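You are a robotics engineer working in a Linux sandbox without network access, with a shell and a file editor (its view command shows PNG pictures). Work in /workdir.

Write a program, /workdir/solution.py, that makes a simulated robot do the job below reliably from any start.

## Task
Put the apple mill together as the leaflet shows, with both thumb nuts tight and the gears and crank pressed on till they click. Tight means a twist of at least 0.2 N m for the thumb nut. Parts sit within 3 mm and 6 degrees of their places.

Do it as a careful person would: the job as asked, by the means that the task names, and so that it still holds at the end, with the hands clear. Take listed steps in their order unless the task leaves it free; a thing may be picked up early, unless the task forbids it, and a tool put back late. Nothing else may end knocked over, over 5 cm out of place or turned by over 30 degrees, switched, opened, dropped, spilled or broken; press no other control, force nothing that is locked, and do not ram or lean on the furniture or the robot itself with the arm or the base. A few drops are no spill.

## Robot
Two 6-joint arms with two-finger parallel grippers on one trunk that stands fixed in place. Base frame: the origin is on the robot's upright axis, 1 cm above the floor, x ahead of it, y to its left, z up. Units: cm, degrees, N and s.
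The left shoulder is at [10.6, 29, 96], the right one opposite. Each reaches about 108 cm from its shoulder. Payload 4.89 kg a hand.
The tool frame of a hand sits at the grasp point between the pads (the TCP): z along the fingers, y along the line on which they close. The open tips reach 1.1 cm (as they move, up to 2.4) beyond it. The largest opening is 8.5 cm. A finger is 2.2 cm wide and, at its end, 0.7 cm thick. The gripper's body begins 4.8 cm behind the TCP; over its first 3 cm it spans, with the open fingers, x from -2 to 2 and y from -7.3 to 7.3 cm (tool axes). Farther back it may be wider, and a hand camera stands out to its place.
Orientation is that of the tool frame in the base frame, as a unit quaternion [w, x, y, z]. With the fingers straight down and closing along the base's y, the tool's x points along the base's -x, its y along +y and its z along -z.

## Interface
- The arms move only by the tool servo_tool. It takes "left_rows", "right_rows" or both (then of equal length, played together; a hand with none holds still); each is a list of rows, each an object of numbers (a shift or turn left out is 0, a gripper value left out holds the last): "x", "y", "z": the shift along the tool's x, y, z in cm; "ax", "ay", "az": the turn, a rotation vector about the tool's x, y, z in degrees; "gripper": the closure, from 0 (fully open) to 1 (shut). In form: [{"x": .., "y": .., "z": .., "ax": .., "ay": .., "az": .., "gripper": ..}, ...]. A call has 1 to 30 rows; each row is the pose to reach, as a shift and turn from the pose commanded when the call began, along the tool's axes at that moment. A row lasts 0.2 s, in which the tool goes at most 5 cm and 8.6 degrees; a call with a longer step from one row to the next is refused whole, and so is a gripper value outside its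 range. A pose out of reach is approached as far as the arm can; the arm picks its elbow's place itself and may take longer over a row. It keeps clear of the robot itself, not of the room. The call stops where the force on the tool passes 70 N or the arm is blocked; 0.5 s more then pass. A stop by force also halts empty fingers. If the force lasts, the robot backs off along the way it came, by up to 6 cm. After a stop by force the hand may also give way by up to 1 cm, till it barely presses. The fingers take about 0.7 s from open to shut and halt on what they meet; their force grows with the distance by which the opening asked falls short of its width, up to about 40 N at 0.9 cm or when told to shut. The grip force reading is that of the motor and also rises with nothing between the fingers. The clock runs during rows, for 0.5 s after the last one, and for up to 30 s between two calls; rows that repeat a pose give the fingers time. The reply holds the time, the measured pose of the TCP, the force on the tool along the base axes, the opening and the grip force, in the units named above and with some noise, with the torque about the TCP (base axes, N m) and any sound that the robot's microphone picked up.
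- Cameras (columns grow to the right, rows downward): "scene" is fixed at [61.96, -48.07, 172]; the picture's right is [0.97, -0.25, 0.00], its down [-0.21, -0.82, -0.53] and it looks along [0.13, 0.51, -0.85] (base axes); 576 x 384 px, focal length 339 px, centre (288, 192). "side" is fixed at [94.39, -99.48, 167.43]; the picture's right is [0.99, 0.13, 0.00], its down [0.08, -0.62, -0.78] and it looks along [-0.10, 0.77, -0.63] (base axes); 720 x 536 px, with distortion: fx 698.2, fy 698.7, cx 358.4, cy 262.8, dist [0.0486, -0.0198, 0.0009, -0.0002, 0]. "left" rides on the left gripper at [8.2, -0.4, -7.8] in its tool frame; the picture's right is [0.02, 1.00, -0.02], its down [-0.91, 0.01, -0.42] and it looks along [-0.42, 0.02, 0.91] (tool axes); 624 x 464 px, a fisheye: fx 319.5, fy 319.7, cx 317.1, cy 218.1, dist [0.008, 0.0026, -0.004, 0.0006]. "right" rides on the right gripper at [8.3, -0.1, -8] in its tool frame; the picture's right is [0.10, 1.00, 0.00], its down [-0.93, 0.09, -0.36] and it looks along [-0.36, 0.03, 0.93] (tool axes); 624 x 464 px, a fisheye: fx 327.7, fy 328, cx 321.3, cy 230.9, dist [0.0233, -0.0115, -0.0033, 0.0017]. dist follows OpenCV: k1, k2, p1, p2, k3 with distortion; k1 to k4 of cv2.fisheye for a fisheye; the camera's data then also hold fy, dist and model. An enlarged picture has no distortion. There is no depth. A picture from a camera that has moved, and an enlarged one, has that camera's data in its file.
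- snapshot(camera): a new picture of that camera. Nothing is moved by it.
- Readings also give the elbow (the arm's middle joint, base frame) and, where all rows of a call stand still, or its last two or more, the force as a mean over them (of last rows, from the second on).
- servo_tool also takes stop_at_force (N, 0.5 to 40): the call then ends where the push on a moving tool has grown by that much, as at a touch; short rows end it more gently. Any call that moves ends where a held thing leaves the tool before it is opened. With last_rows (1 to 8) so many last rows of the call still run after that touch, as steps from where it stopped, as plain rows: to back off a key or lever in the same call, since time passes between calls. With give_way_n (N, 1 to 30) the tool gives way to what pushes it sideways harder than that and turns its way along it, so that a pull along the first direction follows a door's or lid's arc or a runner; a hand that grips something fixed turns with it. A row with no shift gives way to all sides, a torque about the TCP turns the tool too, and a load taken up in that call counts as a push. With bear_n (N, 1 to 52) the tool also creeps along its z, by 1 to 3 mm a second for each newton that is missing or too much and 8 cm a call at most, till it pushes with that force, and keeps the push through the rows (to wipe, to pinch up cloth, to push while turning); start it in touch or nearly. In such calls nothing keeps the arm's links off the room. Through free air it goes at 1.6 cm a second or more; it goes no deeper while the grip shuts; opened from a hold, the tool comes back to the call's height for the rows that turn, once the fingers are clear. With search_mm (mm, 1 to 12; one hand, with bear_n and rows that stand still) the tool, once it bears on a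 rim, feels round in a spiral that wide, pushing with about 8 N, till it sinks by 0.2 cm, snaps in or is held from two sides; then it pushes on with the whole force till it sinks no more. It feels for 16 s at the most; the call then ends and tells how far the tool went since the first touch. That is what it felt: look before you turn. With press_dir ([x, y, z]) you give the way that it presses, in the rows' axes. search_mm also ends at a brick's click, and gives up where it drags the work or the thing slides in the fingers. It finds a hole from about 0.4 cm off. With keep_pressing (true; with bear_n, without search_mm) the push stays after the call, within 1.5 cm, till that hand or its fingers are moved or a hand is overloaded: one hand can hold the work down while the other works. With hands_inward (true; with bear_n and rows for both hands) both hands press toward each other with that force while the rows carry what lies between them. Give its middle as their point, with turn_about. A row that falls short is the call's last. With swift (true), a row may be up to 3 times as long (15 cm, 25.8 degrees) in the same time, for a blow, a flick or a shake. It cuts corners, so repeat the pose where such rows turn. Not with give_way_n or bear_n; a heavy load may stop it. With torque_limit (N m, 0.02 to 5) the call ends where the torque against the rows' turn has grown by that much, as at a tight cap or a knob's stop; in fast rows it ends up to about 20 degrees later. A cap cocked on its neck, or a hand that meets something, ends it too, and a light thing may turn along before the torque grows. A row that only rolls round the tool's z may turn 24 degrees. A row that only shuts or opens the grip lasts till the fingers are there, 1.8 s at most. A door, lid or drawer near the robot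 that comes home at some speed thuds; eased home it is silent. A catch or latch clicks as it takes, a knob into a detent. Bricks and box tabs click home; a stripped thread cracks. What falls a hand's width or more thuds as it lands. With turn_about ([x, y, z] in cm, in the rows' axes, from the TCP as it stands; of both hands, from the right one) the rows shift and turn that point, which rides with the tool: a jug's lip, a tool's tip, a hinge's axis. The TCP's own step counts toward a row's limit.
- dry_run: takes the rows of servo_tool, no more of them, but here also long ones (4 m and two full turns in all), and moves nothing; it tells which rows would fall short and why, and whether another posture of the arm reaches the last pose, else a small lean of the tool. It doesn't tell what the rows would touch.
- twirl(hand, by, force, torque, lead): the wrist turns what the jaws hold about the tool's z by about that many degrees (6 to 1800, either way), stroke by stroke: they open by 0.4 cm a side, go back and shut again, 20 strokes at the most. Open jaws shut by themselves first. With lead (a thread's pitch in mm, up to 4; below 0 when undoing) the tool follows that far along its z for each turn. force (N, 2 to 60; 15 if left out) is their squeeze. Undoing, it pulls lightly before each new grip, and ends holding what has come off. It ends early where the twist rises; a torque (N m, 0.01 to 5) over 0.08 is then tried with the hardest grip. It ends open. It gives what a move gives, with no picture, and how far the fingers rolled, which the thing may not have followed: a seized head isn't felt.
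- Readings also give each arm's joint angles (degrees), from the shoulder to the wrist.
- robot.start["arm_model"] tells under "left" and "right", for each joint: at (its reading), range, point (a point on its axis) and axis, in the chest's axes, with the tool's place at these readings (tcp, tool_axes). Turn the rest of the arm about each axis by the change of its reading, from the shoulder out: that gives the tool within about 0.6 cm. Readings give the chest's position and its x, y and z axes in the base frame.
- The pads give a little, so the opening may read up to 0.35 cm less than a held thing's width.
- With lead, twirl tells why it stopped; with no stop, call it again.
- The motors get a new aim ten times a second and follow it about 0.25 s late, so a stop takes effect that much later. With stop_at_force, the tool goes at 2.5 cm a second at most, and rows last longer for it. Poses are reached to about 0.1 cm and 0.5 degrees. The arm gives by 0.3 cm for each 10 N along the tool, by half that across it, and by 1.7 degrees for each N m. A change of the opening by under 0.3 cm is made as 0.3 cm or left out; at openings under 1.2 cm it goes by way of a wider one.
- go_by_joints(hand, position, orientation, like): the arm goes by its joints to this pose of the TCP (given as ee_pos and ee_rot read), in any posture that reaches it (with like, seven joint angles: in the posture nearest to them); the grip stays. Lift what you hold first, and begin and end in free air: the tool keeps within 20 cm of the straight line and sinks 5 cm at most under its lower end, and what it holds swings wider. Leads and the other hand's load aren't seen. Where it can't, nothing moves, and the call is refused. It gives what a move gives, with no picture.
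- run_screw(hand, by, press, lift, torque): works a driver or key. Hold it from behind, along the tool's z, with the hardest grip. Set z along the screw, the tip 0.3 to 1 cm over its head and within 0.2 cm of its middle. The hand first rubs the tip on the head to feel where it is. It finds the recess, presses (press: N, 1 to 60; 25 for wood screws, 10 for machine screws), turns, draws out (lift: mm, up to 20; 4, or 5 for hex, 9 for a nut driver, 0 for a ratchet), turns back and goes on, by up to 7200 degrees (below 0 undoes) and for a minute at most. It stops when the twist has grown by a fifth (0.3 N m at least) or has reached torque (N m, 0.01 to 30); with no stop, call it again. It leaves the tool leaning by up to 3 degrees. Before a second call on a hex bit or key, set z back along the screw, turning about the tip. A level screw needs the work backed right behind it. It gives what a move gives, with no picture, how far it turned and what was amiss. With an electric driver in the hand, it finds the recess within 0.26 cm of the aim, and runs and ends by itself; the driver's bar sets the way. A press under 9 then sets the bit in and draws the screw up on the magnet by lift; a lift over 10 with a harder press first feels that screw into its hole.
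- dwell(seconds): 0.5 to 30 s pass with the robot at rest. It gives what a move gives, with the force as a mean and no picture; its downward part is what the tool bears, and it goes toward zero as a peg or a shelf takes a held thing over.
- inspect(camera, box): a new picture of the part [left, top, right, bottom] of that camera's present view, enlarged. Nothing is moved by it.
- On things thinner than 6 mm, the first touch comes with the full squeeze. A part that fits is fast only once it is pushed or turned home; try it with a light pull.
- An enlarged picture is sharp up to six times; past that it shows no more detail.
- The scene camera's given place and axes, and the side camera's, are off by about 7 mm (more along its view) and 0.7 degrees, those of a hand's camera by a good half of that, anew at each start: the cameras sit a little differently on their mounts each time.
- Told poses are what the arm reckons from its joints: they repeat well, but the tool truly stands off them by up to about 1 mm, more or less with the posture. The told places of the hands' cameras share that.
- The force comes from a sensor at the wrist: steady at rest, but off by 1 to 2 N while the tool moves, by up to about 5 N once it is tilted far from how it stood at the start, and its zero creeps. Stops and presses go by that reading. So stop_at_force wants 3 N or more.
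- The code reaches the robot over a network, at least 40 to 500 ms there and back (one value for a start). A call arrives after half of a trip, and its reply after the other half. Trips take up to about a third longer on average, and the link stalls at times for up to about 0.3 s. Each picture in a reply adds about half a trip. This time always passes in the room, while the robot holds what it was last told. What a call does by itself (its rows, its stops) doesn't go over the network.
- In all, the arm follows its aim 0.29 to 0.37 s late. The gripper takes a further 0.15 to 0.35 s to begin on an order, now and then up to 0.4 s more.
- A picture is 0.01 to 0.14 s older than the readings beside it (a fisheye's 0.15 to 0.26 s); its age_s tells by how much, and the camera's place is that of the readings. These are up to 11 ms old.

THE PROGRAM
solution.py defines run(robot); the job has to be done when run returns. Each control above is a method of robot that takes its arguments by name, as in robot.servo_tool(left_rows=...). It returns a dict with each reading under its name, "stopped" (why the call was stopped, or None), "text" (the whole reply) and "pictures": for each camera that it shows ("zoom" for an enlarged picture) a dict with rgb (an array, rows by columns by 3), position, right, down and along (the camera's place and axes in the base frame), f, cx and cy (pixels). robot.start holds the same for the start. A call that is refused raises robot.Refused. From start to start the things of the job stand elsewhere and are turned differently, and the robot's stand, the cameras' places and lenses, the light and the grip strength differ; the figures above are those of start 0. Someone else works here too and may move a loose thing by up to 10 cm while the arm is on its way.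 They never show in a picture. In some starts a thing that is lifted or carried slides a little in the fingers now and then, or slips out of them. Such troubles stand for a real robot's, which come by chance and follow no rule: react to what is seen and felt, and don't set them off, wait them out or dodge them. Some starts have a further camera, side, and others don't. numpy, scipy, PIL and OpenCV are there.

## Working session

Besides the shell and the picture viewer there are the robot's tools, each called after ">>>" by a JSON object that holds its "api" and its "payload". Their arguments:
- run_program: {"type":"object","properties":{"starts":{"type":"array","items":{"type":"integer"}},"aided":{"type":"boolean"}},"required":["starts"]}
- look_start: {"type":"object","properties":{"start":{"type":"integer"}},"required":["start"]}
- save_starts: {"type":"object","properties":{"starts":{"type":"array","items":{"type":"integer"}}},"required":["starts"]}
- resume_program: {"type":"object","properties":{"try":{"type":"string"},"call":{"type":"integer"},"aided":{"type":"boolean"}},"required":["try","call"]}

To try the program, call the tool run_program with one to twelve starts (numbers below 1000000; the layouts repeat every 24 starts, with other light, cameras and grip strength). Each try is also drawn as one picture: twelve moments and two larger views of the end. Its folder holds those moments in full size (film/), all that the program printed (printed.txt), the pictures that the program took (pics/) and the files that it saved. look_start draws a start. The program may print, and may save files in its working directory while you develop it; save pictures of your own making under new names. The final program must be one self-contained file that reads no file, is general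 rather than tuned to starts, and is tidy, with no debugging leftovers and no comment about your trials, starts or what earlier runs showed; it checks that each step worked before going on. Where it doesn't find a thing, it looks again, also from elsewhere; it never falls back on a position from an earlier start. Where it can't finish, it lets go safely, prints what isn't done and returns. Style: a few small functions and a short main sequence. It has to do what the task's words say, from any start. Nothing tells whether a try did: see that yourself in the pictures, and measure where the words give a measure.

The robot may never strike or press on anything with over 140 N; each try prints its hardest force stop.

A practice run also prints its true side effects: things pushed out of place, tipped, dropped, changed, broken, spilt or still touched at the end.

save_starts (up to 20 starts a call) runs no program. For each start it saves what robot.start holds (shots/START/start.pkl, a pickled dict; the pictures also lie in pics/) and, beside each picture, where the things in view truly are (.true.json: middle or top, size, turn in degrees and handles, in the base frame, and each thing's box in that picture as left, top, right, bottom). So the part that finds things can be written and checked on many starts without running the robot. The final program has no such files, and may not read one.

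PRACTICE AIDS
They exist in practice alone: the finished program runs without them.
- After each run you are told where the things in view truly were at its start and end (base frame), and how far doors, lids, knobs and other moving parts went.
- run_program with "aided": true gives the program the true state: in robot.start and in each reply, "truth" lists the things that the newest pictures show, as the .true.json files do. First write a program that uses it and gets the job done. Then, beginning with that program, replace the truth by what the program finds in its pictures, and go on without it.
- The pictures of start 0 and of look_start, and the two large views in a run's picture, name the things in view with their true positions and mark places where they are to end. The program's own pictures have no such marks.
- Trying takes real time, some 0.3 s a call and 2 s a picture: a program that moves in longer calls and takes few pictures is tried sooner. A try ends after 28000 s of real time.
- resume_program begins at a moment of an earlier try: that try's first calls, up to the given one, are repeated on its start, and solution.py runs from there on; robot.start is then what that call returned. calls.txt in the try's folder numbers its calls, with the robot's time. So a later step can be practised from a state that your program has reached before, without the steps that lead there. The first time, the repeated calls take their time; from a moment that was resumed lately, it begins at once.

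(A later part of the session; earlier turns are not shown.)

```bash
cd /workdir && cat src/e_calibrate.py src/f_find.py src/g_bench.py
```

```text
# ---------------------------------------------------------------- calibrating the hand cameras

def features(view):
    grey = cv2.createCLAHE(3.0, (4, 4)).apply(cv2.cvtColor(view.rgb, cv2.COLOR_RGB2GRAY))
    spots, codes = cv2.SIFT_create(1500, contrastThreshold=0.02).detectAndCompute(grey, None)
    return view.rays(np.array([spot.pt for spot in spots]) - 0.25), np.sqrt(codes / codes.sum(1, keepdims=True))


def crossing(A, B, a, b):
    """For rays a and b of cameras A and B: by how many degrees they miss, where they meet, and how squarely."""
    a, b = np.einsum("...ij,...j->...i", A[..., :3, :3], a), np.einsum("...ij,...j->...i", B[..., :3, :3], b)
    base, normal = B[..., :3, 3] - A[..., :3, 3], np.cross(a, b)
    sine = norm(normal, axis=1) + 1e-9
    along_a, along_b = ((np.cross(base, ray) * normal).sum(1) / sine ** 2 for ray in (b, a))
    miss = np.degrees((normal * base).sum(1) / sine / np.hypot(along_a, along_b))
    return miss, A[..., :3, 3] + along_a[:, None] * a, sine * (np.minimum(along_a, along_b) > 18)


def shared_rays(views):
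    """The features that two views share: the numbers of both views, and the rays in each."""
    found, matches = [features(view) for view in views], []
    for i, j in itertools.combinations(range(len(views)), 2):
        likeness = found[i][1] @ found[j][1].T
        second, best = 1 - np.partition(likeness, -2, axis=1)[:, -2:].T
        a, b = found[i][0], found[j][0][likeness.argmax(1)]
        miss, _, sine = crossing(views[i].told, views[j].told, a, b)
        good = (best < 0.62 * second) & (abs(miss) < 1.8) & (sine > 0.08)
        matches.append((np.full(good.sum(), i), np.full(good.sum(), j), a[good], b[good]))
    return [np.concatenate(column) for column in zip(*matches)]


def calibrate(views):
    """Adjusts the views' poses till they agree; returns each camera's correction and the points seen."""
    i, j, a, b = shared_rays(views)
    hands = np.array([view.hand for view in views])
    prior = np.kron(inv(0.4 ** 2 * (hands[:, None] == hands) + 0.035 ** 2 * np.eye(len(views))), np.eye(6))
    errors, rows = np.zeros((len(views), 6)), np.arange(len(i))
    for width in (1.0, 0.7, 0.5, 0.35, 0.25, 0.18, 0.12, 0.1, 0.1, 0.1):
        poses = np.array([view.told @ motion(error) for view, error in zip(views, errors)])
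        miss, points, sine = crossing(poses[i], poses[j], a, b)
        slopes = np.zeros((len(i), len(views), 6))
        for k, step in enumerate(map(motion, np.eye(6) * 0.01)):
            slopes[rows, i, k] = (crossing(poses[i] @ step, poses[j], a, b)[0] - miss) / 0.01
            slopes[rows, j, k] = (crossing(poses[i], poses[j] @ step, a, b)[0] - miss) / 0.01
        slopes = slopes.reshape(len(i), -1)
        weighted = slopes.T / (width ** 2 + miss ** 2) / (1 + (miss / width) ** 2)
        errors -= np.linalg.solve(weighted @ slopes + prior, weighted @ miss + prior @ errors.ravel()).reshape(-1, 6)
    for view, error in zip(views, errors):
        view.pose = view.told @ motion(error)
    log('calibration', len(i), (abs(miss) < 0.1).sum(), np.bincount(np.r_[i, j][np.tile(abs(miss) < 0.1, 2)]), [(errors[hands == h].mean(0), errors[hands == h].std(0)) for h in HANDS])  #dbg
    return {hand: motion(errors[hands == hand].mean(0)) for hand in HANDS}, points[(abs(miss) < 0.1) & (sine > 0.25)]


def commonest(values, width):
    """The value round which most of the values gather."""
    middle = values[(abs(values[:, None] - values) < width).sum(1).argmax()]
    return float(np.median(values[abs(values - middle) < 2 * width]))
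# ---------------------------------------------------------------- finding things on the table

CELL = 0.25


class TopView:
    """Maps of the edges that the views agree on, at any height over a patch of the table."""

    def __init__(self, views, low, high, table):
        self.views, self.low, self.table, self.levels = views, np.array(low, float), table, {}
        self.size = (np.ceil((high - self.low) / CELL / 4) * 4).astype(int)

    def level(self, height):
        """Edge directions as doubled angles, so that texture with no direction cancels out."""
        if height not in self.levels:
            xs, ys = np.meshgrid(*(self.low[k] + (np.arange(0, self.size[k], 4) + 1.5) * CELL for k in (0, 1)))
            points = np.c_[xs.ravel(), ys.ravel(), np.full(xs.size, self.table + height)]
            total, weights = np.zeros((*self.size[::-1], 2), np.float32), 0.25
            for view in self.views:
                rays = view.pose[:3, 3] - points
                weight = np.clip(unit(rays)[:, 2] * 3 - 1.5, 0.02, 1) * view.clear(points) * np.minimum(1, 45 / norm(rays, axis=1))
                weight = cv2.erode(np.float32(weight.reshape(xs.shape)), None)
                weight, pixels = (cv2.resize(np.float32(a), tuple(self.size))
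                                  for a in (weight, view.project(points).reshape(*xs.shape, 2)))
                total += weight[..., None] * directions(cv2.remap(view.image, pixels, None, cv2.INTER_LINEAR))
                weights += weight
            total /= weights[..., None]
            self.levels[height] = cv2.split(cv2.GaussianBlur(total, (0, 0), 0.7) - 0.7 * cv2.blur(total, (13, 13)))
        return self.levels[height]

    def match(self, kind, stance):
        """The poses, best first, at which the outline of a part in that stance lies on the most edges."""
        edges = outline(kind, stance)
        reach = norm(edges[:, :2], axis=1).max()
        border = math.ceil(reach / CELL) + 1
        heights = np.round(edges[:, 2] * 2) / 2
        maps = {height: [np.pad(m, border) for m in self.level(height)] for height in set(heights)}
        period = 360 / sum((stance @ T @ inv(stance))[2, 2] > 0.999 for T in kind.alike)
        best, yaws = np.zeros(self.size[::-1], np.float32), np.zeros(self.size[::-1], np.float32)
        for yaw in np.linspace(0, period, math.ceil(math.radians(period) * reach / 0.6), endpoint=False):
            cells = np.round(apply(turn("z", yaw), edges[:, :3])[:, :2] / CELL).astype(int) + border
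            angles = 2 * (np.arctan2(edges[:, 4], edges[:, 3]) + math.radians(yaw))
            score = np.zeros_like(best)
            for (x, y), angle, height in zip(cells, angles, heights):
                for share, part in zip((-math.cos(angle), -math.sin(angle)), maps[height]):
                    cv2.scaleAdd(part[y:y + len(best), x:x + best.shape[1]], share / len(edges), score, score)
            yaws[score > best] = yaw
            best = np.maximum(best, score)
        ys, xs = np.nonzero((best == ndimage.maximum_filter(best, 11)) & (best > max(0.04, 0.55 * best.max())))
        return [(best[y, x], shift(*(self.low + CELL * np.array([x, y])), self.table) @ turn("z", yaws[y, x]) @ stance)
                for y, x in sorted(zip(ys, xs), key=lambda cell: -best[cell])]


def directions(image):
    gx, gy = cv2.Sobel(image, -1, 1, 0, scale=1 / 8), cv2.Sobel(image, -1, 0, 1, scale=1 / 8)
    xx, xy, yy = (cv2.transform(a, np.ones((1, 3), np.float32)) for a in (gx * gx, gx * gy, gy * gy))
    return cv2.merge([xx - yy, 2 * xy]) / (xx + yy + 0.06 ** 2)[..., None]


def outline(kind, stance):
    """Some level edges of a part in that stance, as they show from above."""
    eye = apply(inv(stance), 1000 * UP)
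    edges = kind.shape.edges(eye)
    edges = edges[~kind.shape.hides(edges[:, :3] + 0.1 * unit(eye), eye)]
    edges = np.c_[apply(stance, edges[:, :3]), edges[:, 3:] @ stance[:3, :3].T]
    edges = edges[abs(edges[:, 5]) < 0.3]
    covered = (norm(edges[:, None, :2] - edges[:, :2], axis=2) < 0.25) & (edges[:, None, 2] < edges[:, 2] - 0.3)
    edges = edges[~covered.any(1)]
    return edges[np.random.default_rng(0).permutation(len(edges))[:max(80, int(3 * kind.shape.radius))]]


def lying(T, place, yaw):
    """Uncertainty of a thing that lies on the table, in its own axes."""
    up = abs(T[2, :3])
    return np.r_[place * (1 - up) + 0.06 * up, 0.15 * (1 - up) + yaw * up]


def best_views(views, shape, T, count=3):
    points = apply(T, shape.corners[::len(shape.corners) // 20 + 1])

    def worth(view):
        ray = view.pose[:3, 3] - points.mean(0)
        return view.clear(points).mean() ** 2 * ray[2] / (ray @ ray)

    return sorted(views, key=worth, reverse=True)[:count]


def merit(found):
    return (found.score - 0.25) * found.count ** 0.25


def is_free(shape, T, others):
    """Whether none of the other things is in that place already."""
    return all(gap(shape, T, other, P) > -0.45 and norm(apply(T, shape.middle) - apply(P, other.middle)) > 1.5
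               for other, P in others)


def candidates(top, kind, others=(), most=4):
    """Fits of the kind at the places where the top view suggests it."""
    guesses = sorted((guess for stance in kind.stances for guess in top.match(kind, stance)), key=lambda g: -g[0])
    guesses = [T for _, T in guesses if is_free(kind.shape, T, others)][:most]
    if kind is FRAME:
        guesses += [T @ turn("z", 180) for T in guesses[:most // 2]]
    fits = [fit(kind.shape, T, best_views(top.views, kind.shape, T), lying(T, 0.3, 30 / kind.shape.radius), others)
            for T in guesses]
    return sorted(fits, key=merit, reverse=True)


def tell_rollers(views, kinds, poses, others):
    """Which kind of roller lies at each of the poses, and which way it points, as (kind, pose)."""
    others = [*others, *((ROLLER.shape, T @ shift(z=-0.3)) for T in poses)]

    @lru_cache(None)
    def evidence(kind, number, angle):
        T, total = poses[number] @ turn("z", angle), 0.0
        for view in best_views(views, kind.shape, T, 6):
            edges = view.edges(kind.shape, T, others)
            ends = edges[abs(edges[:, 1]) > 8.3]
            total += (Scan(view, ends, T).support() - 0.3).sum() if len(ends) else 0
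        log('roller', kind.name, number, angle, round(total))  #dbg
        return total

    ways = [[max(((kind, number, angle) for angle in (0, 180)), key=lambda way: evidence(*way))
             for number, kind in enumerate(order)] for order in itertools.permutations(kinds, len(poses))]
    best = max(ways, key=lambda choice: sum(evidence(*way) for way in choice))
    return [(kind, poses[number] @ turn("z", angle)) for kind, number, angle in best]


def find_leaflet(views, points, table):
    """The leaflet is the leaning plane that most of the raised points lie on."""
    points = points[(points[:, 2] > table + 1) & (points[:, 2] < table + 28) & (norm(points[:, :2], axis=1) < 160)]
    options = []
    for yaw in range(-60, 61):
        ahead, aside, up = apply(turn("z", -yaw), points).T
        foot = ahead - (up - table) / math.tan(math.radians(60))
        middle = commonest(foot, 0.25)
        on = abs(foot - middle) < 0.35
        options.append((on.sum(), turn("z", yaw) @ shift(middle, np.percentile(aside[on], (1, 99)).mean(), table)))
    count, T = max(options, key=lambda option: option[0])
    found = fit(LEAFLET.shape, T, best_views(views, LEAFLET.shape, T, 5), (0.2, 2, 0.03, 0.1, 0.3, 0.7))
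    return [found.pose] if count > 40 else []


def on_table(tabletop, points, rim):
    """Whether all the points are at least `rim` inside the table top at that pose."""
    return (abs(apply(inv(tabletop), points)[..., :2]) < TABLE.shape.corners[:, :2].max(0) - rim).all((-1, -2))


def find_table(top, points):
    """The table top is the oblong that lies on edges, and round the points that were seen at its height."""
    grain = points[abs(points[:, 2] - top.table) < 0.25, None]
    return max(top.match(TABLE, np.eye(4)), key=lambda guess: guess[0] * on_table(guess[1], grain, -1).mean() ** 3)[1]
# ---------------------------------------------------------------- the bench: what is where, and how to get there

class Thing:
    """`seat` is its pose on the frame once it is fitted; `held` is its pose in the tool that has it by `grip`."""

    def __init__(self, kind, pose):
        self.kind, self.shape, self.pose = kind, kind.shape, pose
        self.seat = self.grip = self.held = None


# Tool poses of the right arm, mirrored for the left: x, y, and turns about z, x and y.
SURVEY = [shift(x, y, 109) @ turn("z", a) @ turn("x", b) @ turn("y", c) @ DOWN for x, y, a, b, c in (
    (80, -30, -100, -15, 25), (78, -72, -90, 0, 15), (66, -60, 10, 25, -10), (70, -44, 130, 10, -10),
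    (80, -46, 90, 10, 30), (74, -6, 90, -15, 25), (68, -20, -10, -20, -10))]
VIEWPOINTS = (shift(), shift(-7, -4, 1), shift(-4, 3, 2))
PARKED = shift(40, -68, 113) @ turn("z", -45) @ DOWN
PARKED_JOINTS = posture("right", PARKED)
WORKSPACE = np.array([(42, -94), (132, 94)])
STOCK = (FRAME, HOPPER, GUARD, DISH, ROLLER, REST, BOARD, CRANK, LARGE_GEAR, SMALL_GEAR, BAR, NUT, CRATE)
MOVABLE = (HOPPER, GUARD, DISH, BOARD, CRANK, LARGE_GEAR, SMALL_GEAR, BAR, NUT)
SEEN = 0.42


def raised(side, T, level):
    """The pose lifted to a level, and drawn toward the shoulder as far as that needs."""
    inward = unit((mirrored(side, shift(*SHOULDER))[:3, 3] - T[:3, 3]) * (1, 1, 0))
    poses = [shift(*(inward * pull + UP * max(0, level - T[2, 3]))) @ T for pull in range(0, 30, 2)]
    return next((U for U in poses if posture(side, U)[2] > 14), None)


class Bench:
    """The arms and the things on the table; nothing is put down in the `reserved` shapes."""

    def __init__(self, robot):
        self.arms = [Arm(robot, side) for side in HANDS]
        self.things, self.reserved, self.viewpoints = [], [], itertools.cycle(VIEWPOINTS)
        self.table = self.tabletop = self.frame = None

    def all(self, kind):
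        return [thing for thing in self.things if thing.kind is kind]

    def fitted(self):
        return [thing for thing in self.things if thing.seat is not None]

    def loose(self):
        """The parts that may be moved out of the way."""
        return [thing for thing in self.things if thing.kind in MOVABLE and thing.seat is None]

    def imagine(self, gone, added=()):
        bench = copy.copy(self)
        bench.things = [thing for thing in self.things if thing not in gone] + list(added)
        return bench

    def besides(self, *things):
        return [(thing.shape, thing.pose) for thing in self.things if thing not in things]

    def other(self, arm):
        return self.arms[arm is self.arms[0]]

    def put(self, thing, T):
        """Notes a thing's new pose; the frame and the fitted parts go along with each other."""
        thing.pose = T
        if thing.seat is not None:
            self.frame.pose = T @ inv(thing.seat)
        for part in self.fitted():
            part.pose = self.frame.pose @ part.seat

    def room(self, arm, T, opening, part=None, held=None, enough=1.0, alone=False):
        """The least gap round the arm with its tool at T, about to take a part or holding it.

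        If it works alone, the other arm counts as parked."""
        q, fingers, other = posture(arm.side, T), jaws(round(opening, 1)), self.other(arm)
        if np.isnan(q).any() or apply(T, fingers.corners)[:, 2].min() < self.table + 0.1:
            return -1.0
        balls, radii = arm_balls(arm.side, q)
        if (balls[WRIST, 0] - radii[WRIST]).min() < TRUNK_FRONT:
            return -1.0
        shapes = [(fingers, T), (arm.housing, T)] + ([] if held is None else [(part.shape, T @ held)])
        gaps = [enough, (balls[:, 2] - radii).min() - self.table - 1]
        gaps += [apply(P, shape.corners)[:, 2].min() - self.table for shape, P in shapes[1:]]
        there = mirrored(other.side, PARKED) if alone else other.pose
        for shape, P in self.besides(part) + [(jaws(round(other.opening, 1)), there), (other.housing, there)]:
            gaps += [gap(*moving, shape, P, enough) for moving in shapes]
            gaps.append(shape.closest(apply(inv(P), balls[LOWER_ARM]), enough + 5.5) - 5.5)
            if min(gaps) < -0.3:
                return -1.0
        their, sizes = arm_balls(other.side, PARKED_JOINTS if alone else other.joints)
        gaps.append((norm(balls[:, None] - their, axis=2) - radii[:, None] - sizes).min() - 2)
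        return min(gaps + [shape.closest(apply(inv(P), their), enough + 8) - 8 for shape, P in shapes])

    def route(self, arm, goal, opening):
        """The lowest way to the goal that keeps well clear of everything, and above where loose parts may be put."""
        load, start = arm.load, arm.aim
        lowest = apply(load.held, load.shape.corners) if load else jaws(0).corners
        floor = self.table + 10 + max(-(lowest @ T[2, :3]).min() for T in (start, goal))
        for margin, level in itertools.product((2.5, 0.8), np.arange(floor, self.table + 48, 4)):
            a, b = raised(arm.side, start, level), raised(arm.side, goal, level)
            if a is None or b is None:
                continue
            across = sweep(arm.side, posture(arm.side, a), posture(arm.side, b))
            legs = straight(start, a, 2) + straight(b, goal, 2)
            needs = [min(norm((T - end)[:axes, 3]) for end in (start, goal))
                     for poses, axes in ((across, 3), (legs, 2)) for T in poses]
            if all(self.room(arm, T, opening, load, load and load.held, 2.6) > min(margin, 0.35 * need - 0.3)
                   for T, need in zip(across + legs, needs)):
                return straight(start, a) + [a] + across + straight(b, goal) + [goal] * 2
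        raise Trouble(f"there is no free way for the {arm.side} arm")

    def travel(self, arm, goal, opening=None):
        if not arm.follow(self.route(arm, goal, max(arm.opening, opening or 0)), opening):
            raise Trouble(f"the {arm.side} arm was {arm.stopped}")

    def park(self, arm):
        goal = mirrored(arm.side, PARKED)
        if self.table is None:
            arm.follow(sweep(arm.side, arm.joints, posture(arm.side, goal)))
        elif apart(arm.pose, goal)[0] > 2:
            self.travel(arm, goal)

    def measure(self, thing, views, sigma, coarse=True):
        found = fit(thing.shape, thing.pose, views, sigma, self.besides(thing), coarse)
        log('    fit', thing.kind.name, round(found.score, 2), found.count, numbers(inv(thing.pose) @ found.pose))  #dbg
        drawn(views, thing, found, self.besides(thing))  #dbg
        return found

    def confirm(self, thing, view, sigma):
        for wider in (1, 3):
            found = self.measure(thing, [view], wider * sigma)
            if found.score > SEEN:
                return self.put(thing, found.pose)
        raise Trouble(f"the {thing.kind.name} is not where it was")

    def tour(self):
        """Pictures of the whole table from high above it, each time from somewhat different places."""
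        views, aside = [], next(self.viewpoints)
        for arm in self.arms[::-1]:
            self.park(self.other(arm))
            for T in SURVEY:
                way = sweep(arm.side, arm.joints, posture("right", aside @ T))
                arm.follow(way + way[-1:] * 2, WIDEST)
                views.append(arm.look())
        return views

    def survey(self):
        """Looks over the table, and finds whatever is new or no longer where it was."""
        views = self.tour()
        if self.table is None:
            self.get_bearings(views)
        top = TopView(views, *WORKSPACE, self.table)
        self.forget_moved(views, [thing for thing in self.things if thing.seat is None and thing.kind is not LEAFLET])
        self.look_for(FRAME, top)
        if not self.all(FRAME):
            raise Trouble("the frame is not to be seen")
        self.frame = self.all(FRAME)[0]
        self.put(self.frame, self.frame.pose)
        for kind in STOCK:
            self.look_for(kind, top)

    def get_bearings(self, views):
        corrections, points = calibrate(views)
        for arm in self.arms:
            arm.correction = corrections[arm.side]
        over = ((points[:, :2] > WORKSPACE[0]) & (points[:, :2] < WORKSPACE[1])).all(1) & (points[:, 2] > 40)
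        self.table = commonest(points[over, 2], 0.12)
        self.tabletop = find_table(TopView(views, *WORKSPACE, self.table), points)
        self.things = [Thing(LEAFLET, T) for T in find_leaflet(views, points, self.table)]

    def forget_moved(self, views, things):
        for thing in things:
            found = self.measure(thing, best_views(views, thing.shape, thing.pose), lying(thing.pose, 0.1, 1), False)
            if found.score < SEEN:
                self.things.remove(thing)

    def look_for(self, kind, top):
        kinds = [LONG_ROLLER, SHORT_ROLLER] if kind is ROLLER else [kind] * kind.count
        for thing in self.things:
            if thing.kind in kinds:
                kinds.remove(thing.kind)
        others, poses = self.besides(*self.fitted() * (kind is FRAME)), []
        for found in candidates(top, kind, others, 2 + 2 * len(kinds)) if kinds else ():
            free = is_free(kind.shape, found.pose, others + [(kind.shape, T) for T in poses])
            if found.score > SEEN and free and len(poses) < len(kinds):
                poses.append(found.pose)
                log('found', kind.name, round(found.score, 2), found.pose[:3, 3], round(heading(found.pose)))  #dbg
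        finds = tell_rollers(top.views, kinds, poses, others) if kind is ROLLER else zip(kinds, poses)
        self.things += [Thing(*find) for find in finds]
```

```bash
cd /workdir && cat src/h_plan.py
```

```text
# ---------------------------------------------------------------- choosing arms, grips and places

BACK, PLAY, RELEASE, STOPOVER = 9.0, 1.6, 0.8, 7.0

# One arm takes a part at `start` and brings it to `end`; `direct` is False if that is only a stopover.
Plan = namedtuple("Plan", "cost arm part grip start end direct")
NO_PLAN = Plan(np.inf, *[None] * 6)

# Poses that will do for a part, the way by which it leaves them, the hands that may be used,
# how far it is turned on there, and whether it takes a firm grip.
Goal = namedtuple("Goal", "poses way hands twist firm", defaults=[3 * UP, HANDS, 0, False])

# The room that the mill takes up while it is built, and the room that the hands need round it.
MILL = Kind("mill", Shape([box(span(11), (-12, 9.5), (0, 1.8)), box(span(8.2), (-11, 8), (1.8, 16.7)),
                           box(span(3.5), (8, 9.65), span(0.6, AXLE_HEIGHT))]))
BASE = Shape(MILL.shape.solids[:1])
BALL = Shape(lathe((-5.5, 4), (-3, 6), (3, 6), (5.5, 4)))
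WORKROOM = Shape([box(span(13), (-14, 11.5), (0, 20)), box(span(10), (-26, 19), (5, 20))])


class Holds:
    """The ways for an arm to hold a part at a goal; the fingers open by `play` there."""

    def __init__(self, bench, arm, part, goal, play=PLAY):
        self.bench, self.arm, self.part, self.way, self.play, self.judged = bench, arm, part, goal.way, play, {}
        self.poses = (np.array(goal.poses)[:, None] @ part.kind.alike).reshape(-1, 4, 4)
        tools = self.poses @ np.array([grip.pose for grip in part.kind.grips])[:, None]
        lean = np.degrees(np.arccos(np.clip(-tools[..., 2, 2], -1, 1)))
        costs = np.where((lean < (3 if goal.twist else 72)) & (arm.side in goal.hands), (lean / 30) ** 2, np.inf)
        onward = [tools @ turn("z", angle) for angle in range(0, goal.twist + 1, 20)]
        costs += np.max([strain(arm.side, T) for T in (tools @ shift(z=-BACK), shift(*goal.way) @ tools, *onward)], 0)
        costs[[goal.firm and grip.cost >= ROUGH for grip in part.kind.grips]] = np.inf
        self.bounds = dict(zip(part.kind.grips, costs))

    def crowding(self, grip, P):
        """How near the hand comes to other things there: 0 if far, infinite if it might touch."""
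        T, wide, least = P @ grip.pose, grip.width + self.play, 1.0
        if gap(self.arm.housing, T, self.part.shape, P) < 0.5:
            return np.inf
        out = shift(*self.way) @ T
        held = [T, shift(*self.way / 3) @ T, out] + [raised(self.arm.side, out, out[2, 3] + rise) for rise in (4, 8)]
        stations = [(T @ shift(z=-back), wide) for back in (0, 2, 5, BACK)] + [(U, grip.width) for U in held if U is not None]
        for U, opening in stations:
            least = min(least, self.bench.room(self.arm, U, opening, self.part, alone=True))
            if least < 0.15:
                return np.inf
        rolls = posture(self.arm.side, np.array([U for U, _ in stations]))[:, 5]
        return 4 * (1 - least) ** 2 if np.ptp(rolls) < 90 else np.inf

    def best(self, grip):
        """The cost and the part's pose for the best use of one grip."""
        if grip not in self.judged:
            best, bounds = (np.inf, None), self.bounds[grip]
            for p in np.argsort(bounds):
                if bounds[p] >= best[0] - 0.2:
                    break
                best = min(best, (bounds[p] + self.crowding(grip, self.poses[p]), self.poses[p]), key=first)
            self.judged[grip] = best
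        return self.judged[grip]


def best_carry(takes, puts):
    """The best hand and grip with which to both take a part and put it down."""
    best = NO_PLAN
    options = [(take.bounds[grip].min() + put.bounds[grip].min() + grip.cost, grip, take, put)
               for take, put in zip(takes, puts) for grip in take.bounds]
    for bound, grip, take, put in sorted(options, key=first):
        if bound >= best.cost - 0.2:
            break
        cost, start = take.best(grip)
        if cost < best.cost:
            more, end = put.best(grip)
            best = min(best, Plan(cost + more + grip.cost, take.arm, take.part, grip, start, end, True), key=first)
    return best


def free_spots(bench, part, middle, keep_out=(), room=2.0):
    """Poses on the table, nearest to `middle` first, where the part has room round it."""
    grid = np.mgrid[48:105:3, -75:76:3].reshape(2, -1).T
    stances = [T for T in part.kind.stances if apply(T, part.shape.corners)[:, 2].min() < 0.2]
    period = 360 / sum(part.kind.alike[:, 2, 2] > 0.999)
    random, others, used = np.random.default_rng(0), [*bench.besides(part), *keep_out], set()
    for x, y in grid[np.argsort(norm(grid - middle, axis=1))]:
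        if any(math.dist((x, y), place) < 5 for place in used):
            continue
        for stance, yaw in itertools.product(stances, np.arange(random.uniform(0, min(60, period)), period, 60)):
            T = shift(x, y, bench.table) @ turn("z", yaw) @ stance
            if on_table(bench.tabletop, apply(T, part.shape.corners), 3) and all(gap(part.shape, T, *o, room) >= room for o in others):
                used.add((x, y))
                yield T


def both_hands(bench, part, goal, play=PLAY):
    return [Holds(bench, arm, part, goal, play) for arm in bench.arms]


def can_hold(hands, most=np.inf):
    return any(holds.best(grip)[0] < most for holds in hands for grip in holds.bounds)


def can_take(bench, part):
    return can_hold(both_hands(bench, part, Goal([part.pose])), 9)


def plan_carry(bench, part, goal):
    """Brings the part to the goal, or else to the first of one or two stopovers on the table."""
    takes, puts = both_hands(bench, part, Goal([part.pose])), both_hands(bench, part, goal, RELEASE)
    best, reached, leading = best_carry(takes, puts), [], []
    spots = free_spots(bench, part, (68, 0.3 * goal.poses[0][1, 3])) if can_hold(takes) and can_hold(puts) else ()
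    for count, spot in zip(range(200), spots):
        if best.cost < STOPOVER + 2 + count / 6:
            break
        there = both_hands(bench, part, Goal([spot]))
        leg, onward = best_carry(takes, there)._replace(direct=False), best_carry(there, puts).cost
        best = min(best, leg._replace(cost=leg.cost + STOPOVER + onward), key=first)
        reached.append((leg.cost, there, leg))
        leading.append((onward, there))
    for (cost, here, leg), (onward, there) in itertools.product(sorted(reached, key=first)[:40], sorted(leading, key=first)[:10]):
        cost += 2 * STOPOVER + onward
        if cost < best.cost - STOPOVER:
            best = min(best, leg._replace(cost=cost + best_carry(here, there).cost), key=first)
    return best


def plan_aside(bench, part, keep_out):
    """Brings the part elsewhere on the table, with as much room round it as can be had."""
    plan = NO_PLAN
    for room in (8, 4, 2, 1.2):
        spots = list(itertools.islice(free_spots(bench, part, (70, part.pose[1, 3]), keep_out, room), 30))
        plan = min(plan, plan_carry(bench, part, Goal(spots)) if spots else NO_PLAN, key=first)
        if plan.cost < STOPOVER:
            break
    return plan


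def rear_arm(bench, F):
    """The arm on the side to which the frame turns its back."""
    return bench.arms[int(F[1, 1] < 0)]


def plan_prop(bench, F, x, alone=False):
    """A pose for the shut fingers 1 cm behind the back wall, under the shaft at x."""
    arm, tips, options = rear_arm(bench, F), box(span(PAD / 2), span(0.75), span(0, tip_reach(0))).low, []
    for swing, lean, roll in itertools.product(range(-60, 61, 10), (50, 35, 65), range(0, 360, 30)):
        T = turn("z", swing) @ turn("x", -lean) @ DOWN @ turn("z", roll)
        ends = apply(T, tips)
        T = F @ shift(x - ends[:, 0].mean(), WALL + 1.9 - ends[:, 1].min(), 7.5 - ends[:, 2].mean()) @ T
        options.append((strain(arm.side, T) + (swing / 30) ** 2 + 0.3 * (roll % 90 > 0), T))
    return next((T for cost, T in sorted(options, key=first) if cost < 9
                 and all(bench.room(arm, U, 0, alone=alone) > 0.9 for U in (T, T @ shift(z=-4)))), None)


class Ways:
    """The best ways for the frame over the table, from where it stands to each pose of a grid.

    A way costs by its length, by how near it passes things, and by the loose parts that must be moved out of it."""

    def __init__(self, bench, stays=None):
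        frame, middle = bench.frame, shift(*BASE.middle[:2])
        grid = np.array([[[shift(x, y)] for y in range(-56, 57, 2)] for x in range(-44, 15, 2)])
        grid = grid @ frame.pose @ middle @ turns("z", 48) @ inv(middle)
        self.poses, nodes = grid.reshape(-1, 4, 4), np.arange(grid.size // 16).reshape(grid.shape[:3])
        self.start = abs(self.poses - frame.pose).sum((1, 2)).argmin()
        self.things = [thing for thing in bench.things if thing is not frame]
        self.room = np.array([self.gaps([(thing.shape, thing.pose)]) - 2 * (thing.kind is LEAFLET) for thing in self.things])
        self.blocked = self.room < np.minimum(1.8, self.room[:, [self.start]] - 0.3)
        seats = self.spread(circle(WALL, 4))
        self.reach = np.hypot(seats[..., 0] - SHOULDER[0], abs(seats[..., 1]) + SHOULDER[1]).max(1)
        barred = (self.reach > max(92, self.reach[self.start] + 2)) | ~on_table(bench.tabletop, self.spread([BASE.middle]), 8)
        toll = 0.08 + 0.04 * np.clip(3.5 - self.room, 0, 2).sum(0) + 1e3 * barred
        clearing = np.array([1.5 + t.shape.radius / 5 if t.kind in MOVABLE and t is not stays else 1e3 for t in self.things])
        a = nodes[1:-1, 1:-1].ravel()
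        steps = [(x, y, 0) for x in (-1, 0, 1) for y in (-1, 0, 1) if x or y] + [(0, 0, s) for s in SIDES]
        ends = [np.roll(nodes, step, (0, 1, 2))[1:-1, 1:-1].ravel() for step in steps]
        costs = [norm(step) * toll[b] + clearing @ (self.blocked[:, b] > self.blocked[:, a]) for step, b in zip(steps, ends)]
        graph = csr_matrix((np.concatenate(costs), (np.tile(a, len(steps)), np.concatenate(ends))), (nodes.size,) * 2)
        self.costs, self.before = csgraph.dijkstra(graph, indices=self.start, return_predecessors=True, limit=100)
        self.costs[~on_table(bench.tabletop, self.spread(BASE.corners), 0)] = np.inf

    def spread(self, points):
        """Where these points of the frame are at each pose."""
        return points @ self.poses[:, :3, :3].transpose(0, 2, 1) + self.poses[:, None, :3, 3]

    def gaps(self, things):
        """At each pose, the distance from the frame's outline to the nearest of the (shape, pose) things."""
        points = np.vstack([apply(T, shape.skin) for shape, T in things])
        points = np.unique((2 * points[points[:, 2] < self.poses[0, 2, 3] + 15, :2]).round() @ (0.5, 0.5j))
        middles, back = np.complex64([self.spread([BASE.middle])[:, 0, :2] @ (1, 1j), self.poses[:, :2, 0] @ (1, -1j)])
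        least = np.full(len(middles), np.inf, np.float32)
        for point in np.complex64(points):
            local = (point - middles) * back
            least = np.minimum(least, np.maximum(abs(local.real) - 11, abs(local.imag) - 10.75))
        return least

    def best(self, costs):
        """With these costs for the poses added, the ways from the best on: cost, poses and the parts that lie in it."""
        costs = costs + self.costs
        while np.isfinite(costs.min()):
            cost, nodes = costs.min(), [costs.argmin()]
            change = self.poses - self.poses[nodes[0]]
            log('way to', self.poses[nodes[0]][:3, 3], round(heading(self.poses[nodes[0]])), round(costs.min(), 1))  #dbg
            costs[(norm(change[:, :2, 3], axis=1) < 2.5) & (norm(change[:, :2, 0], axis=1) < 0.2)] = np.inf
            while nodes[-1] != self.start:
                nodes.append(self.before[nodes[-1]])
            yield cost, self.poses[nodes[::-1]], list(itertools.compress(self.things, self.blocked[:, nodes].any(1)))


def plan_shove(bench, way):
    """The hand and grip that bring the frame farthest along its way, and over how many poses."""
    takes = both_hands(bench, bench.frame, Goal([bench.frame.pose]))
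    for count in range(len(way), 1, -1):
        puts = both_hands(bench, bench.frame, Goal([way[count - 1]]))
        for holds in puts:
            for grip, bounds in holds.bounds.items():
                bounds += strain(holds.arm.side, way[:count] @ grip.pose).max()
        plan = best_carry(takes, puts)
        if plan is not NO_PLAN:
            return plan, count
    raise Trouble("neither hand can move the frame")


def workplaces(bench):
    """Ways to poses of the frame at which one arm can work at its front and the other at its back."""
    ways = Ways(bench)
    reach, outward, across = ways.reach, -ways.poses[:, 0, 1], abs(ways.poses[:, 1, 3])
    costs = (np.maximum([reach - 77, across - 20, 20 * outward, *(5 - ways.room) * ~ways.blocked], 0) ** 2).sum(0) / 16
    costs[ways.start] -= 2
    costs[(reach > 84.5) | (outward > 0.3) | (outward < -0.6)] = np.inf
    return ways.best(costs)


def rollers(F):
    """The kinds of roller and the x of their shafts; the hand has room for the second only if it is the near one."""
    return [(LONG_ROLLER, AXLE), (SHORT_ROLLER, -AXLE)][::1 if F[0, 0] > 0 else -1]


def plan_workplace(bench):
    """The way to the best workplace at which the whole job can be done, and the parts that have to be moved first."""
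    frame, loose = bench.frame, bench.loose()
    bare, parts = bench.imagine(loose), [thing for thing in bench.things if thing.kind.grips]
    empty, best = bare.imagine([frame]), (np.inf, None, None)
    for cost, way, blockers in workplaces(bench):
        if cost >= best[0]:
            break
        place = way[-1]
        then = bench.imagine([part for part in parts if part.kind is not rollers(place)[1][0]], [Thing(MILL, place)])
        if any(plan_prop(then, place, s * AXLE, alone=True) is None for s in SIDES):
            continue
        last = then.imagine([], [Thing(HOPPER, place @ shift(z=HOPPER_HEIGHT))])
        blockers += [part for part in parts
                     if part not in [frame, *blockers] and not can_take(last if part.kind is GUARD else then, part)]
        log('  blockers', [(part.kind.name, can_take(bare, part)) for part in blockers])  #dbg
        if all(part in loose and can_take(empty, part) for part in blockers):
            detour = 0 if all(can_take(bare, part) for part in blockers) else 12
            best = min(best, (cost + detour, way, blockers), key=first)
    if best[1] is None:
        raise Trouble("there is no place to work on the frame")
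    return best[1:]
```

```bash
cd /workdir && cat src/i_steps.py src/j_main.py
```

```text
# ---------------------------------------------------------------- carrying parts

def pinched(part, place, angle):
    """Uncertainty of a held part, in its own axes: it can only slide along the pads."""
    closing = abs(part.held[1, :3])
    return np.r_[place * (1 - closing) + 0.05 * closing, 0.6 * (1 - closing) + angle * closing]


def grasp(bench, plan):
    arm, part, grip = plan.arm, plan.part, plan.grip
    log('plan', part.kind.name, arm.side, round(plan.cost, 1), 'direct' if plan.direct else 'stopover', plan.end[:3, 3], 'tool z', (plan.start @ grip.pose)[:3, 2], (plan.end @ grip.pose)[:3, 2])  #dbg
    bench.park(bench.other(arm))
    bench.put(part, plan.start)
    bench.travel(arm, part.pose @ grip.pose @ shift(z=-BACK), grip.width + PLAY)
    bench.confirm(part, arm.look(), lying(part.pose, 0.3, 15 / part.shape.radius))
    T = part.pose @ grip.pose
    if not (arm.slide(T @ shift(z=-5)) and arm.slide(T, 0.5, stop_at_force=6)):
        raise Trouble(f"the fingers met something on their way to the {part.kind.name}")
    arm.open(0)
    if abs(arm.opening - grip.width) > min(0.45, 0.5 * grip.width):
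        raise Trouble(f"the fingers missed the {part.kind.name}")
    along_pads = motion(numbers(inv(arm.pose) @ T) * (1, 0, 1, 0, 1, 0))
    arm.load, part.grip, part.held = part, grip, along_pads @ inv(grip.pose)


def take(bench, plan):
    grasp(bench, plan)
    if not plan.arm.slide(shift(z=3) @ plan.arm.aim, 0.5, stop_at_force=16):
        let_go(plan.arm)
        raise Trouble(f"the {plan.part.kind.name} is caught on something")


def see_load(bench, arm, view):
    """Measures how the load sits in the fingers; it may have slid in them."""
    part = arm.load
    part.pose = arm.pose @ part.held
    still = bench.measure(part, [view], pinched(part, 0.08, 0.5), coarse=False)
    slid = bench.measure(part, [view], pinched(part, 0.5, 5))
    if slid.count > 40 and slid.score > still.score + min(0.15, 1.8 / math.sqrt(slid.count)):
        log('    SLID')  #dbg
        part.pose = slid.pose
    elif still.count > 250 and still.score > 0.55:
        part.pose = still.pose
    part.held = inv(arm.pose) @ part.pose


def let_go(arm):
    part, arm.load = arm.load, None
    arm.open(max(arm.opening, part.grip.width + RELEASE))
    arm.slide(arm.aim @ shift(z=-BACK))


def set_down(bench, arm, spot):
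    part = arm.load
    bench.travel(arm, shift(z=3) @ spot @ inv(part.held))
    see_load(bench, arm, arm.look())
    T = spot @ inv(part.held)
    if arm.slide(shift(z=0.6) @ T, 0.5, stop_at_force=6):
        arm.slide(shift(z=-0.8) @ T, 0.1, stop_at_force=4)
    let_go(arm)
    bench.put(part, spot)
    bench.confirm(part, arm.look(), lying(spot, 0.3, 15 / part.shape.radius))


def fetch(bench, part, goal, depth=0):
    """Gets the part into a hand that can bring it to the goal."""
    for _ in range(5):
        plan = plan_carry(bench, part, goal)
        if plan is NO_PLAN:
            make_room(bench, part, goal, depth)
            continue
        take(bench, plan)
        if plan.direct:
            return plan
        set_down(bench, plan.arm, plan.end)
    raise Trouble(f"the {part.kind.name} can't be brought to its place")


def make_room(bench, part, goal, depth):
    """Moves aside a neighbour that keeps the hands from the part or from its goal."""
    ends = [(part.shape, T) for T in (part.pose, goal.poses[0])]
    near = sorted((thing for thing in bench.loose() + [bench.frame] * (not bench.fitted()) if thing is not part),
                  key=lambda thing: min(gap(*end, thing.shape, thing.pose, 30) for end in ends) + 30 * (thing is bench.frame))
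    for count, thing in enumerate(near if depth < 3 else (), 1):
        plan = plan_carry(bench.imagine(near[:count]), part, goal)
        if plan is NO_PLAN:
            continue
        keep_out = [(part.shape, plan.end)]
        for T in (plan.start @ plan.grip.pose, plan.end @ plan.grip.pose):
            balls = arm_balls(plan.arm.side, posture(plan.arm.side, T))[0][LOWER_ARM]
            keep_out += [(jaws(WIDEST), T), (plan.arm.housing, T), *((BALL, shift(*ball)) for ball in balls)]
        if thing is not bench.frame:
            return move_aside(bench, thing, keep_out, depth + 1)
        ways = Ways(bench, stays=part)
        for _, way, blockers in ways.best(np.where(ways.gaps(keep_out) > 3, 0, np.inf)):
            return move_frame(bench, way, blockers, depth + 1)
    raise Trouble(f"there is no way to move the {part.kind.name}")


def move_aside(bench, part, keep_out=(), depth=0):
    for _ in range(5):
        plan = plan_aside(bench, part, [*keep_out, *bench.reserved])
        if plan is NO_PLAN:
            make_room(bench, part, Goal([part.pose]), depth)
            continue
        take(bench, plan)
        set_down(bench, plan.arm, plan.end)
        if plan.direct:
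            return
    raise Trouble(f"there is no room for the {part.kind.name}")


def stands_at(thing, T):
    return np.less(apart(thing.pose, T), (1.5, 4)).all()


def move_frame(bench, way, blockers, depth=0):
    """Clears the way and slides the frame along it; lifted by one wall, it would pry the fingers open."""
    frame, eased = bench.frame, shift(z=0.8)
    bench.reserved += [(BASE, T) for T in way[::2]]
    for part in blockers:
        if stands_at(frame, way[0]):
            move_aside(bench, part, depth=depth)
    while len(way) > 1 and stands_at(frame, way[0]):
        plan, count = plan_shove(bench, way)
        arm, tools = plan.arm, eased @ way[:count] @ plan.grip.pose
        grasp(bench, plan)
        arm.slide(eased @ arm.aim)
        arm.follow([T for A, B in zip([arm.aim, *tools[1:]], tools[1:]) for T in straight(A, B, 0.5, 2.6)], stop_at_force=40)
        arm.slide(shift(z=tools[0, 2, 3] - eased[2, 3] - arm.pose[2, 3]) @ arm.pose, 0.3)
        let_go(arm)
        frame.pose = shift(*frame.pose[:2, 3], bench.table) @ turn("z", heading(frame.pose))
        bench.confirm(frame, arm.look(), lying(frame.pose, 0.5, 1.5))
        way = way[count - 1:]


def stand_frame(bench):
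    """Stands the frame where both arms can work on it, after moving the parts that it would hit or hem in."""
    for _ in range(5):
        way, blockers = plan_workplace(bench)
        bench.reserved = [(WORKROOM, way[-1])]
        move_frame(bench, way, blockers)
        if stands_at(bench.frame, way[-1]):
            return
    raise Trouble("the frame can't be brought to a workplace")


def empty_hand(bench, arm):
    """Puts down what the hand holds, or draws it back from what it may stand round, and parks it."""
    part = arm.load
    if part and part.kind is FRAME:
        let_go(arm)
    elif part and arm.has_lost_hold():
        bench.things.remove(part)
        let_go(arm)
    elif part:
        for spot in itertools.islice(free_spots(bench, part, arm.pose[:2, 3]), 300):
            cost, end = Holds(bench, arm, part, Goal([spot]), RELEASE).best(part.grip)
            if cost < 9:
                set_down(bench, arm, end)
                break
    elif bench.table and arm.pose[2, 3] < bench.table + 28 and bench.room(arm, arm.pose, arm.opening, enough=2) < 2:
        arm.open(arm.opening + RELEASE)
        arm.slide(arm.aim @ shift(z=-5), 0.5, stop_at_force=10)
    bench.park(arm)


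# ---------------------------------------------------------------- fitting parts

OUT = np.array([0.0, -1.0, 0.0])
FIRST_TURN = 120
SPIRAL = [shift(*turn("z", 137.5 * k)[:2, 0] * 0.065 * math.sqrt(k)) for k in range(2, 22)]
TWISTS = [turn("z", s * angle) for angle in (3, 6, 9, 12) for s in SIDES]
HELD_BY_WALL = (DISH, HOPPER)  # These would tilt if the hand bore on them to feel round.
STANDING = np.array([0.2, 0.2, 0.08, 0.2, 0.2, 0.6])

# The kind of part, where it goes on the frame, and the way out from there. So far along that way it is
# well clear of the frame (entry), about to touch it (hover), and as far in as it goes freely (stop).
Seat = namedtuple("Seat", "kind pose way entry hover stop", defaults=[0.0])


def on_shaft(x, y):
    return shift(x, y, AXLE_HEIGHT) @ turn("x", 90)


def meshing(small):
    """The large gear's place, turned so that its teeth go between those of the small one."""
    angle = heading(turn("x", -90) @ small.seat)
    return on_shaft(AXLE, -8.15) @ turn("z", (180 - 12 * angle) / 16)


def prop(bench, x):
    """Sets the shut fingers against the back wall, behind a shaft, so that the frame can't give way."""
    F = bench.frame.pose
    arm, T = rear_arm(bench, F), plan_prop(bench, F, x)
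    if T is None:
        raise Trouble("the other hand can't get behind the frame")
    arm.open(0)
    bench.travel(arm, T @ shift(z=-4))
    arm.slide(T, 0.5, stop_at_force=5)
    arm.slide(shift(*F[:3, :3] @ OUT * 2.4) @ T, 0.1, stop_at_force=4)


class Fitting:
    """A held part on its way into its seat."""

    def __init__(self, bench, plan, seat):
        self.bench, self.arm, self.part, self.seat = bench, plan.arm, plan.part, seat
        self.place, self.aside, self.arm.clicked = inv(bench.frame.pose) @ plan.end, np.eye(4), False
        self.landmark = bench.all(HOPPER)[0] if seat.kind is GUARD else bench.frame

    def tool(self, distance):
        off = self.seat.pose @ shift(z=distance) @ self.aside @ inv(self.seat.pose)
        return self.bench.frame.pose @ off @ self.place @ inv(self.part.held)

    def distance(self):
        return (inv(self.bench.frame.pose) @ self.arm.pose @ self.part.held - self.place)[:3, 3] @ self.seat.way

    def inward(self):
        return self.bench.frame.pose[:3, :3] @ -self.seat.way

    def sight(self, slack=1):
        view = self.arm.look()
        see_load(self.bench, self.arm, view)
        self.bench.confirm(self.landmark, view, STANDING * (slack, slack, 1, 1, 1, slack))
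        if self.part.kind is LARGE_GEAR and self.distance() > 3:
            self.mesh(view)

    def mesh(self, view):
        """Sees how the small gear's teeth stand now."""
        small = self.bench.all(SMALL_GEAR)[0]
        found = self.bench.measure(small, [view], (0.08, 0.08, 0.08, 0.5, 0.5, 8))
        if found.score > SEEN:
            small.seat = small.seat @ turn("z", heading(inv(small.pose) @ found.pose))
            self.place = min(meshing(small) @ LARGE_GEAR.alike, key=lambda T: apart(T, self.place)[1])

    def line_up(self):
        self.aside = np.eye(4)
        self.bench.travel(self.arm, self.tool(self.seat.entry))
        self.sight(2)
        for _ in range(3):
            self.arm.slide(self.tool(self.seat.hover), 0.5, stop_at_force=6)
            self.sight()
            log('    hover off', numbers(inv(self.tool(self.seat.hover) @ self.part.held) @ self.part.pose))  #dbg
            if np.less(apart(self.part.pose, self.tool(self.seat.hover) @ self.part.held), (0.1, 0.55)).all():
                break

    def is_in(self):
        log('    distance', round(self.distance(), 2))  #dbg
        return self.distance() < self.seat.stop + 0.18

    def withdraw(self):
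        """Draws the part out again; False if it holds fast."""
        way = self.inward() * min(0, self.distance() - self.seat.entry)
        return self.arm.slide(shift(*way) @ self.arm.aim, 0.15, stop_at_force=4 if self.seat.stop else 10)

    def advance(self):
        self.arm.slide(self.tool(self.seat.stop - 0.3), 0.2 if self.seat.way is UP else 0.12,
                       stop_at_force=3.5 if self.part.kind in HELD_BY_WALL else 6)

    def peck(self, tries):
        """Where the part has caught, eases it off and tries it a little aside."""
        middle, caught = self.aside, self.distance()
        for aside in tries:
            if self.is_in():
                return
            if self.distance() < caught - 0.5:
                return self.peck(tries)
            self.arm.slide(self.tool(caught + 0.25), 0.2)
            self.aside = middle @ aside
            if self.arm.slide(self.tool(caught + 0.25), 0.1, stop_at_force=5):
                self.advance()

    def insert(self):
        for attempt in range(3):
            self.line_up()
            checkpoint(self.bench, 'hover ' + self.part.kind.name)  #dbg
            self.advance()
            if self.part.kind is LARGE_GEAR and 1.1 < self.distance() < 1.7:
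                self.peck(TWISTS)
            if self.part.kind in HELD_BY_WALL or attempt == 2:
                self.peck(SPIRAL)
            elif attempt or not self.is_in():
                self.arm.feel(self.inward())
            self.sight()
            if self.is_in() and (self.part.kind is not NUT or self.start_thread()):
                return
            self.withdraw()
        raise Trouble(f"the {self.part.kind.name} doesn't go into its place")

    def start_thread(self):
        """Turns the nut on without letting go of it, and tries it with a light pull."""
        nut, held = shift(z=-0.12) @ self.arm.pose @ self.part.held, self.part.held
        self.arm.follow([nut @ turn("z", -angle) @ inv(held) for angle in range(0, FIRST_TURN + 1, 8)])
        self.arm.slide(self.arm.pose)
        return not self.withdraw() and self.is_in()

    def tighten(self):
        self.place = self.place @ turn("z", -FIRST_TURN)
        height, self.part.held = self.distance(), inv(self.part.grip.pose)
        self.arm.open(self.part.grip.width + RELEASE)
        self.arm.slide(self.tool(height), 0.2)
        for _ in range(5):
            self.arm.call("twirl", hand=self.arm.side, by=1800, torque=0.35, lead=1.25)
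            if "torque asked for" in self.arm.stopped and self.distance() < height - 0.3:
                return
        let_go(self.arm)
        raise Trouble("the thumb nut doesn't come tight")

    def push(self, force, way):
        """Pushes harder and harder till the part clicks home, but with no more force and no farther than this."""
        start, before = self.arm.pose, self.arm.force
        for depth in np.arange(0.4, 5.5, 0.25):
            if self.arm.clicked or apart(start, self.arm.pose)[0] > way or norm(self.arm.force - before) > force:
                break
            self.arm.slide(shift(*self.inward() * depth) @ start)
        self.arm.slide(self.arm.pose)

    def press(self):
        self.push(9, 0.3)
        if not self.arm.clicked:
            helper = self.bench.other(self.arm)
            self.sight(2)
            prop(self.bench, self.place[0, 3])
            self.push(56, 2.8)
            helper.slide(shift(*self.inward() * 1.5) @ helper.aim @ shift(z=-3), 1)
        if not self.arm.clicked and self.withdraw():
            raise Trouble(f"the {self.part.kind.name} doesn't click home")

    def leave(self):
        """Lets go, and checks that the part sits in its place."""
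        bench, part = self.bench, self.part
        let_go(self.arm)
        view, part.seat = self.arm.look(), self.place
        bench.confirm(self.landmark, view, STANDING * (3, 3, 1, 1, 1, 3))
        found = bench.measure(part, [view], (0.15, 0.15, 0.15, 1.5, 1.5, 1.5))
        log('   seated', part.kind.name, round(found.score, 2), numbers(inv(part.pose) @ found.pose))  #dbg
        if not self.seat.stop and (found.score < SEEN or np.greater(apart(part.pose, found.pose), (0.28, 5)).any()):
            part.seat, part.pose = None, found.pose
            raise Trouble(f"the {part.kind.name} doesn't sit in its place")
        checkpoint(bench, 'done ' + part.kind.name)  #dbg


def mount(bench, seat):
    """Fits the part for this seat; of two alike, it takes the one that lies more to the seat's side."""
    if any(part.kind is seat.kind and apart(part.seat, seat.pose)[0] < 2 for part in bench.fitted()):
        return
    F = bench.frame.pose
    loose = [part for part in bench.all(seat.kind) if part.seat is None]
    if not loose:
        raise Trouble(f"the {seat.kind.name} is not to be seen")
    part = max(loose, key=lambda part: part.pose[1, 3] * (F @ seat.pose - F)[1, 3])
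    goal = Goal([F @ seat.pose], F[:3, :3] @ seat.way * seat.entry, HANDS if seat.way is UP else [bench.other(rear_arm(bench, F)).side],
                FIRST_TURN * (seat.kind is NUT), True)
    bench.reserved = [(WORKROOM, F)]
    for thing in bench.loose() if seat.way is OUT else ():
        if thing.kind in (HOPPER, CRANK) and thing is not part and gap(thing.shape, thing.pose, WORKROOM, F) < 0:
            move_aside(bench, thing)
    fitting = Fitting(bench, fetch(bench, part, goal), seat)
    try:
        fitting.insert()
        if seat.kind is NUT:
            fitting.tighten()
        elif seat.way is OUT:
            fitting.press()
    except Trouble:
        if fitting.arm.load:
            fitting.withdraw()
        raise
    fitting.leave()
# ---------------------------------------------------------------- the job

def seats(bench):
    """The leaflet's steps in their order; each is worked out when its turn has come."""
    yield Seat(DISH, shift(z=1.45), UP, 13, 1.2)
    yield from (Seat(kind, shift(x, 0, AXLE_HEIGHT), UP, 5.5, 1.8) for kind, x in rollers(bench.frame.pose))
    yield from (Seat(BOARD, shift(6.6 * s, 0, 8.05), UP, 7.1, 4.5) for s in SIDES)
    yield from (Seat(BAR, shift(0, WALL * s, WALL_TOP), UP, 5.2, 2.55) for s in SIDES)
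    yield from (Seat(NUT, shift(0, WALL * s, 13.35), UP, 4, 1.35, 0.78) for s in SIDES)
    yield Seat(SMALL_GEAR, on_shaft(-AXLE, -8.15), OUT, 6, 3.1, 0.2)
    yield Seat(LARGE_GEAR, meshing(bench.all(SMALL_GEAR)[0]), OUT, 8, 5.4, 0.2)
    yield Seat(CRANK, on_shaft(AXLE, -11.1), OUT, 5.3, 2.4, 0.2)
    yield Seat(HOPPER, shift(z=HOPPER_HEIGHT), UP, 5.2, 2.7)
    yield Seat(GUARD, bench.all(HOPPER)[0].seat @ shift(z=7.2), UP, 4.5, 1.7)


def clear_hands(bench):
    for arm in sorted(bench.arms, key=lambda arm: arm.load is not None):
        empty_hand(bench, arm)


def persist(bench, step, *arguments):
    """Does a step; after a mishap it clears the hands, looks over the table and begins the step anew."""
    for attempt in range(5):
        try:
            if attempt or bench.frame is None:
                clear_hands(bench)
                bench.survey()
                checkpoint(bench, 'survey')  #dbg
            step(bench, *arguments)
            return True
        except Trouble as trouble:
            log('TROUBLE', trouble)  #dbg
            print(f"Mishap: {trouble}.")
    return False


def finish(bench):
    """Leaves both hands empty and clear; a load with no free way to a place is lowered where it is."""
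    for arm in sorted(bench.arms, key=lambda arm: arm.load is not None):
        with suppress(Trouble):
            empty_hand(bench, arm)
        with suppress(Trouble):
            if arm.load:
                arm.slide(shift(z=bench.table - arm.pose[2, 3]) @ arm.aim, 0.4, stop_at_force=4)
                let_go(arm)
            bench.park(arm)


def run(robot):
    bench = Bench(robot)
    done = persist(bench, stand_frame) and all(persist(bench, mount, seat) for seat in seats(bench))
    finish(bench)
    fitted = [part.kind for part in bench.fitted()]
    missing = [kind.name for kind in PARTS if fitted.count(kind) < kind.count]
    print("The mill is put together." if done else f"Not fitted: {', '.join(missing)}.")
```

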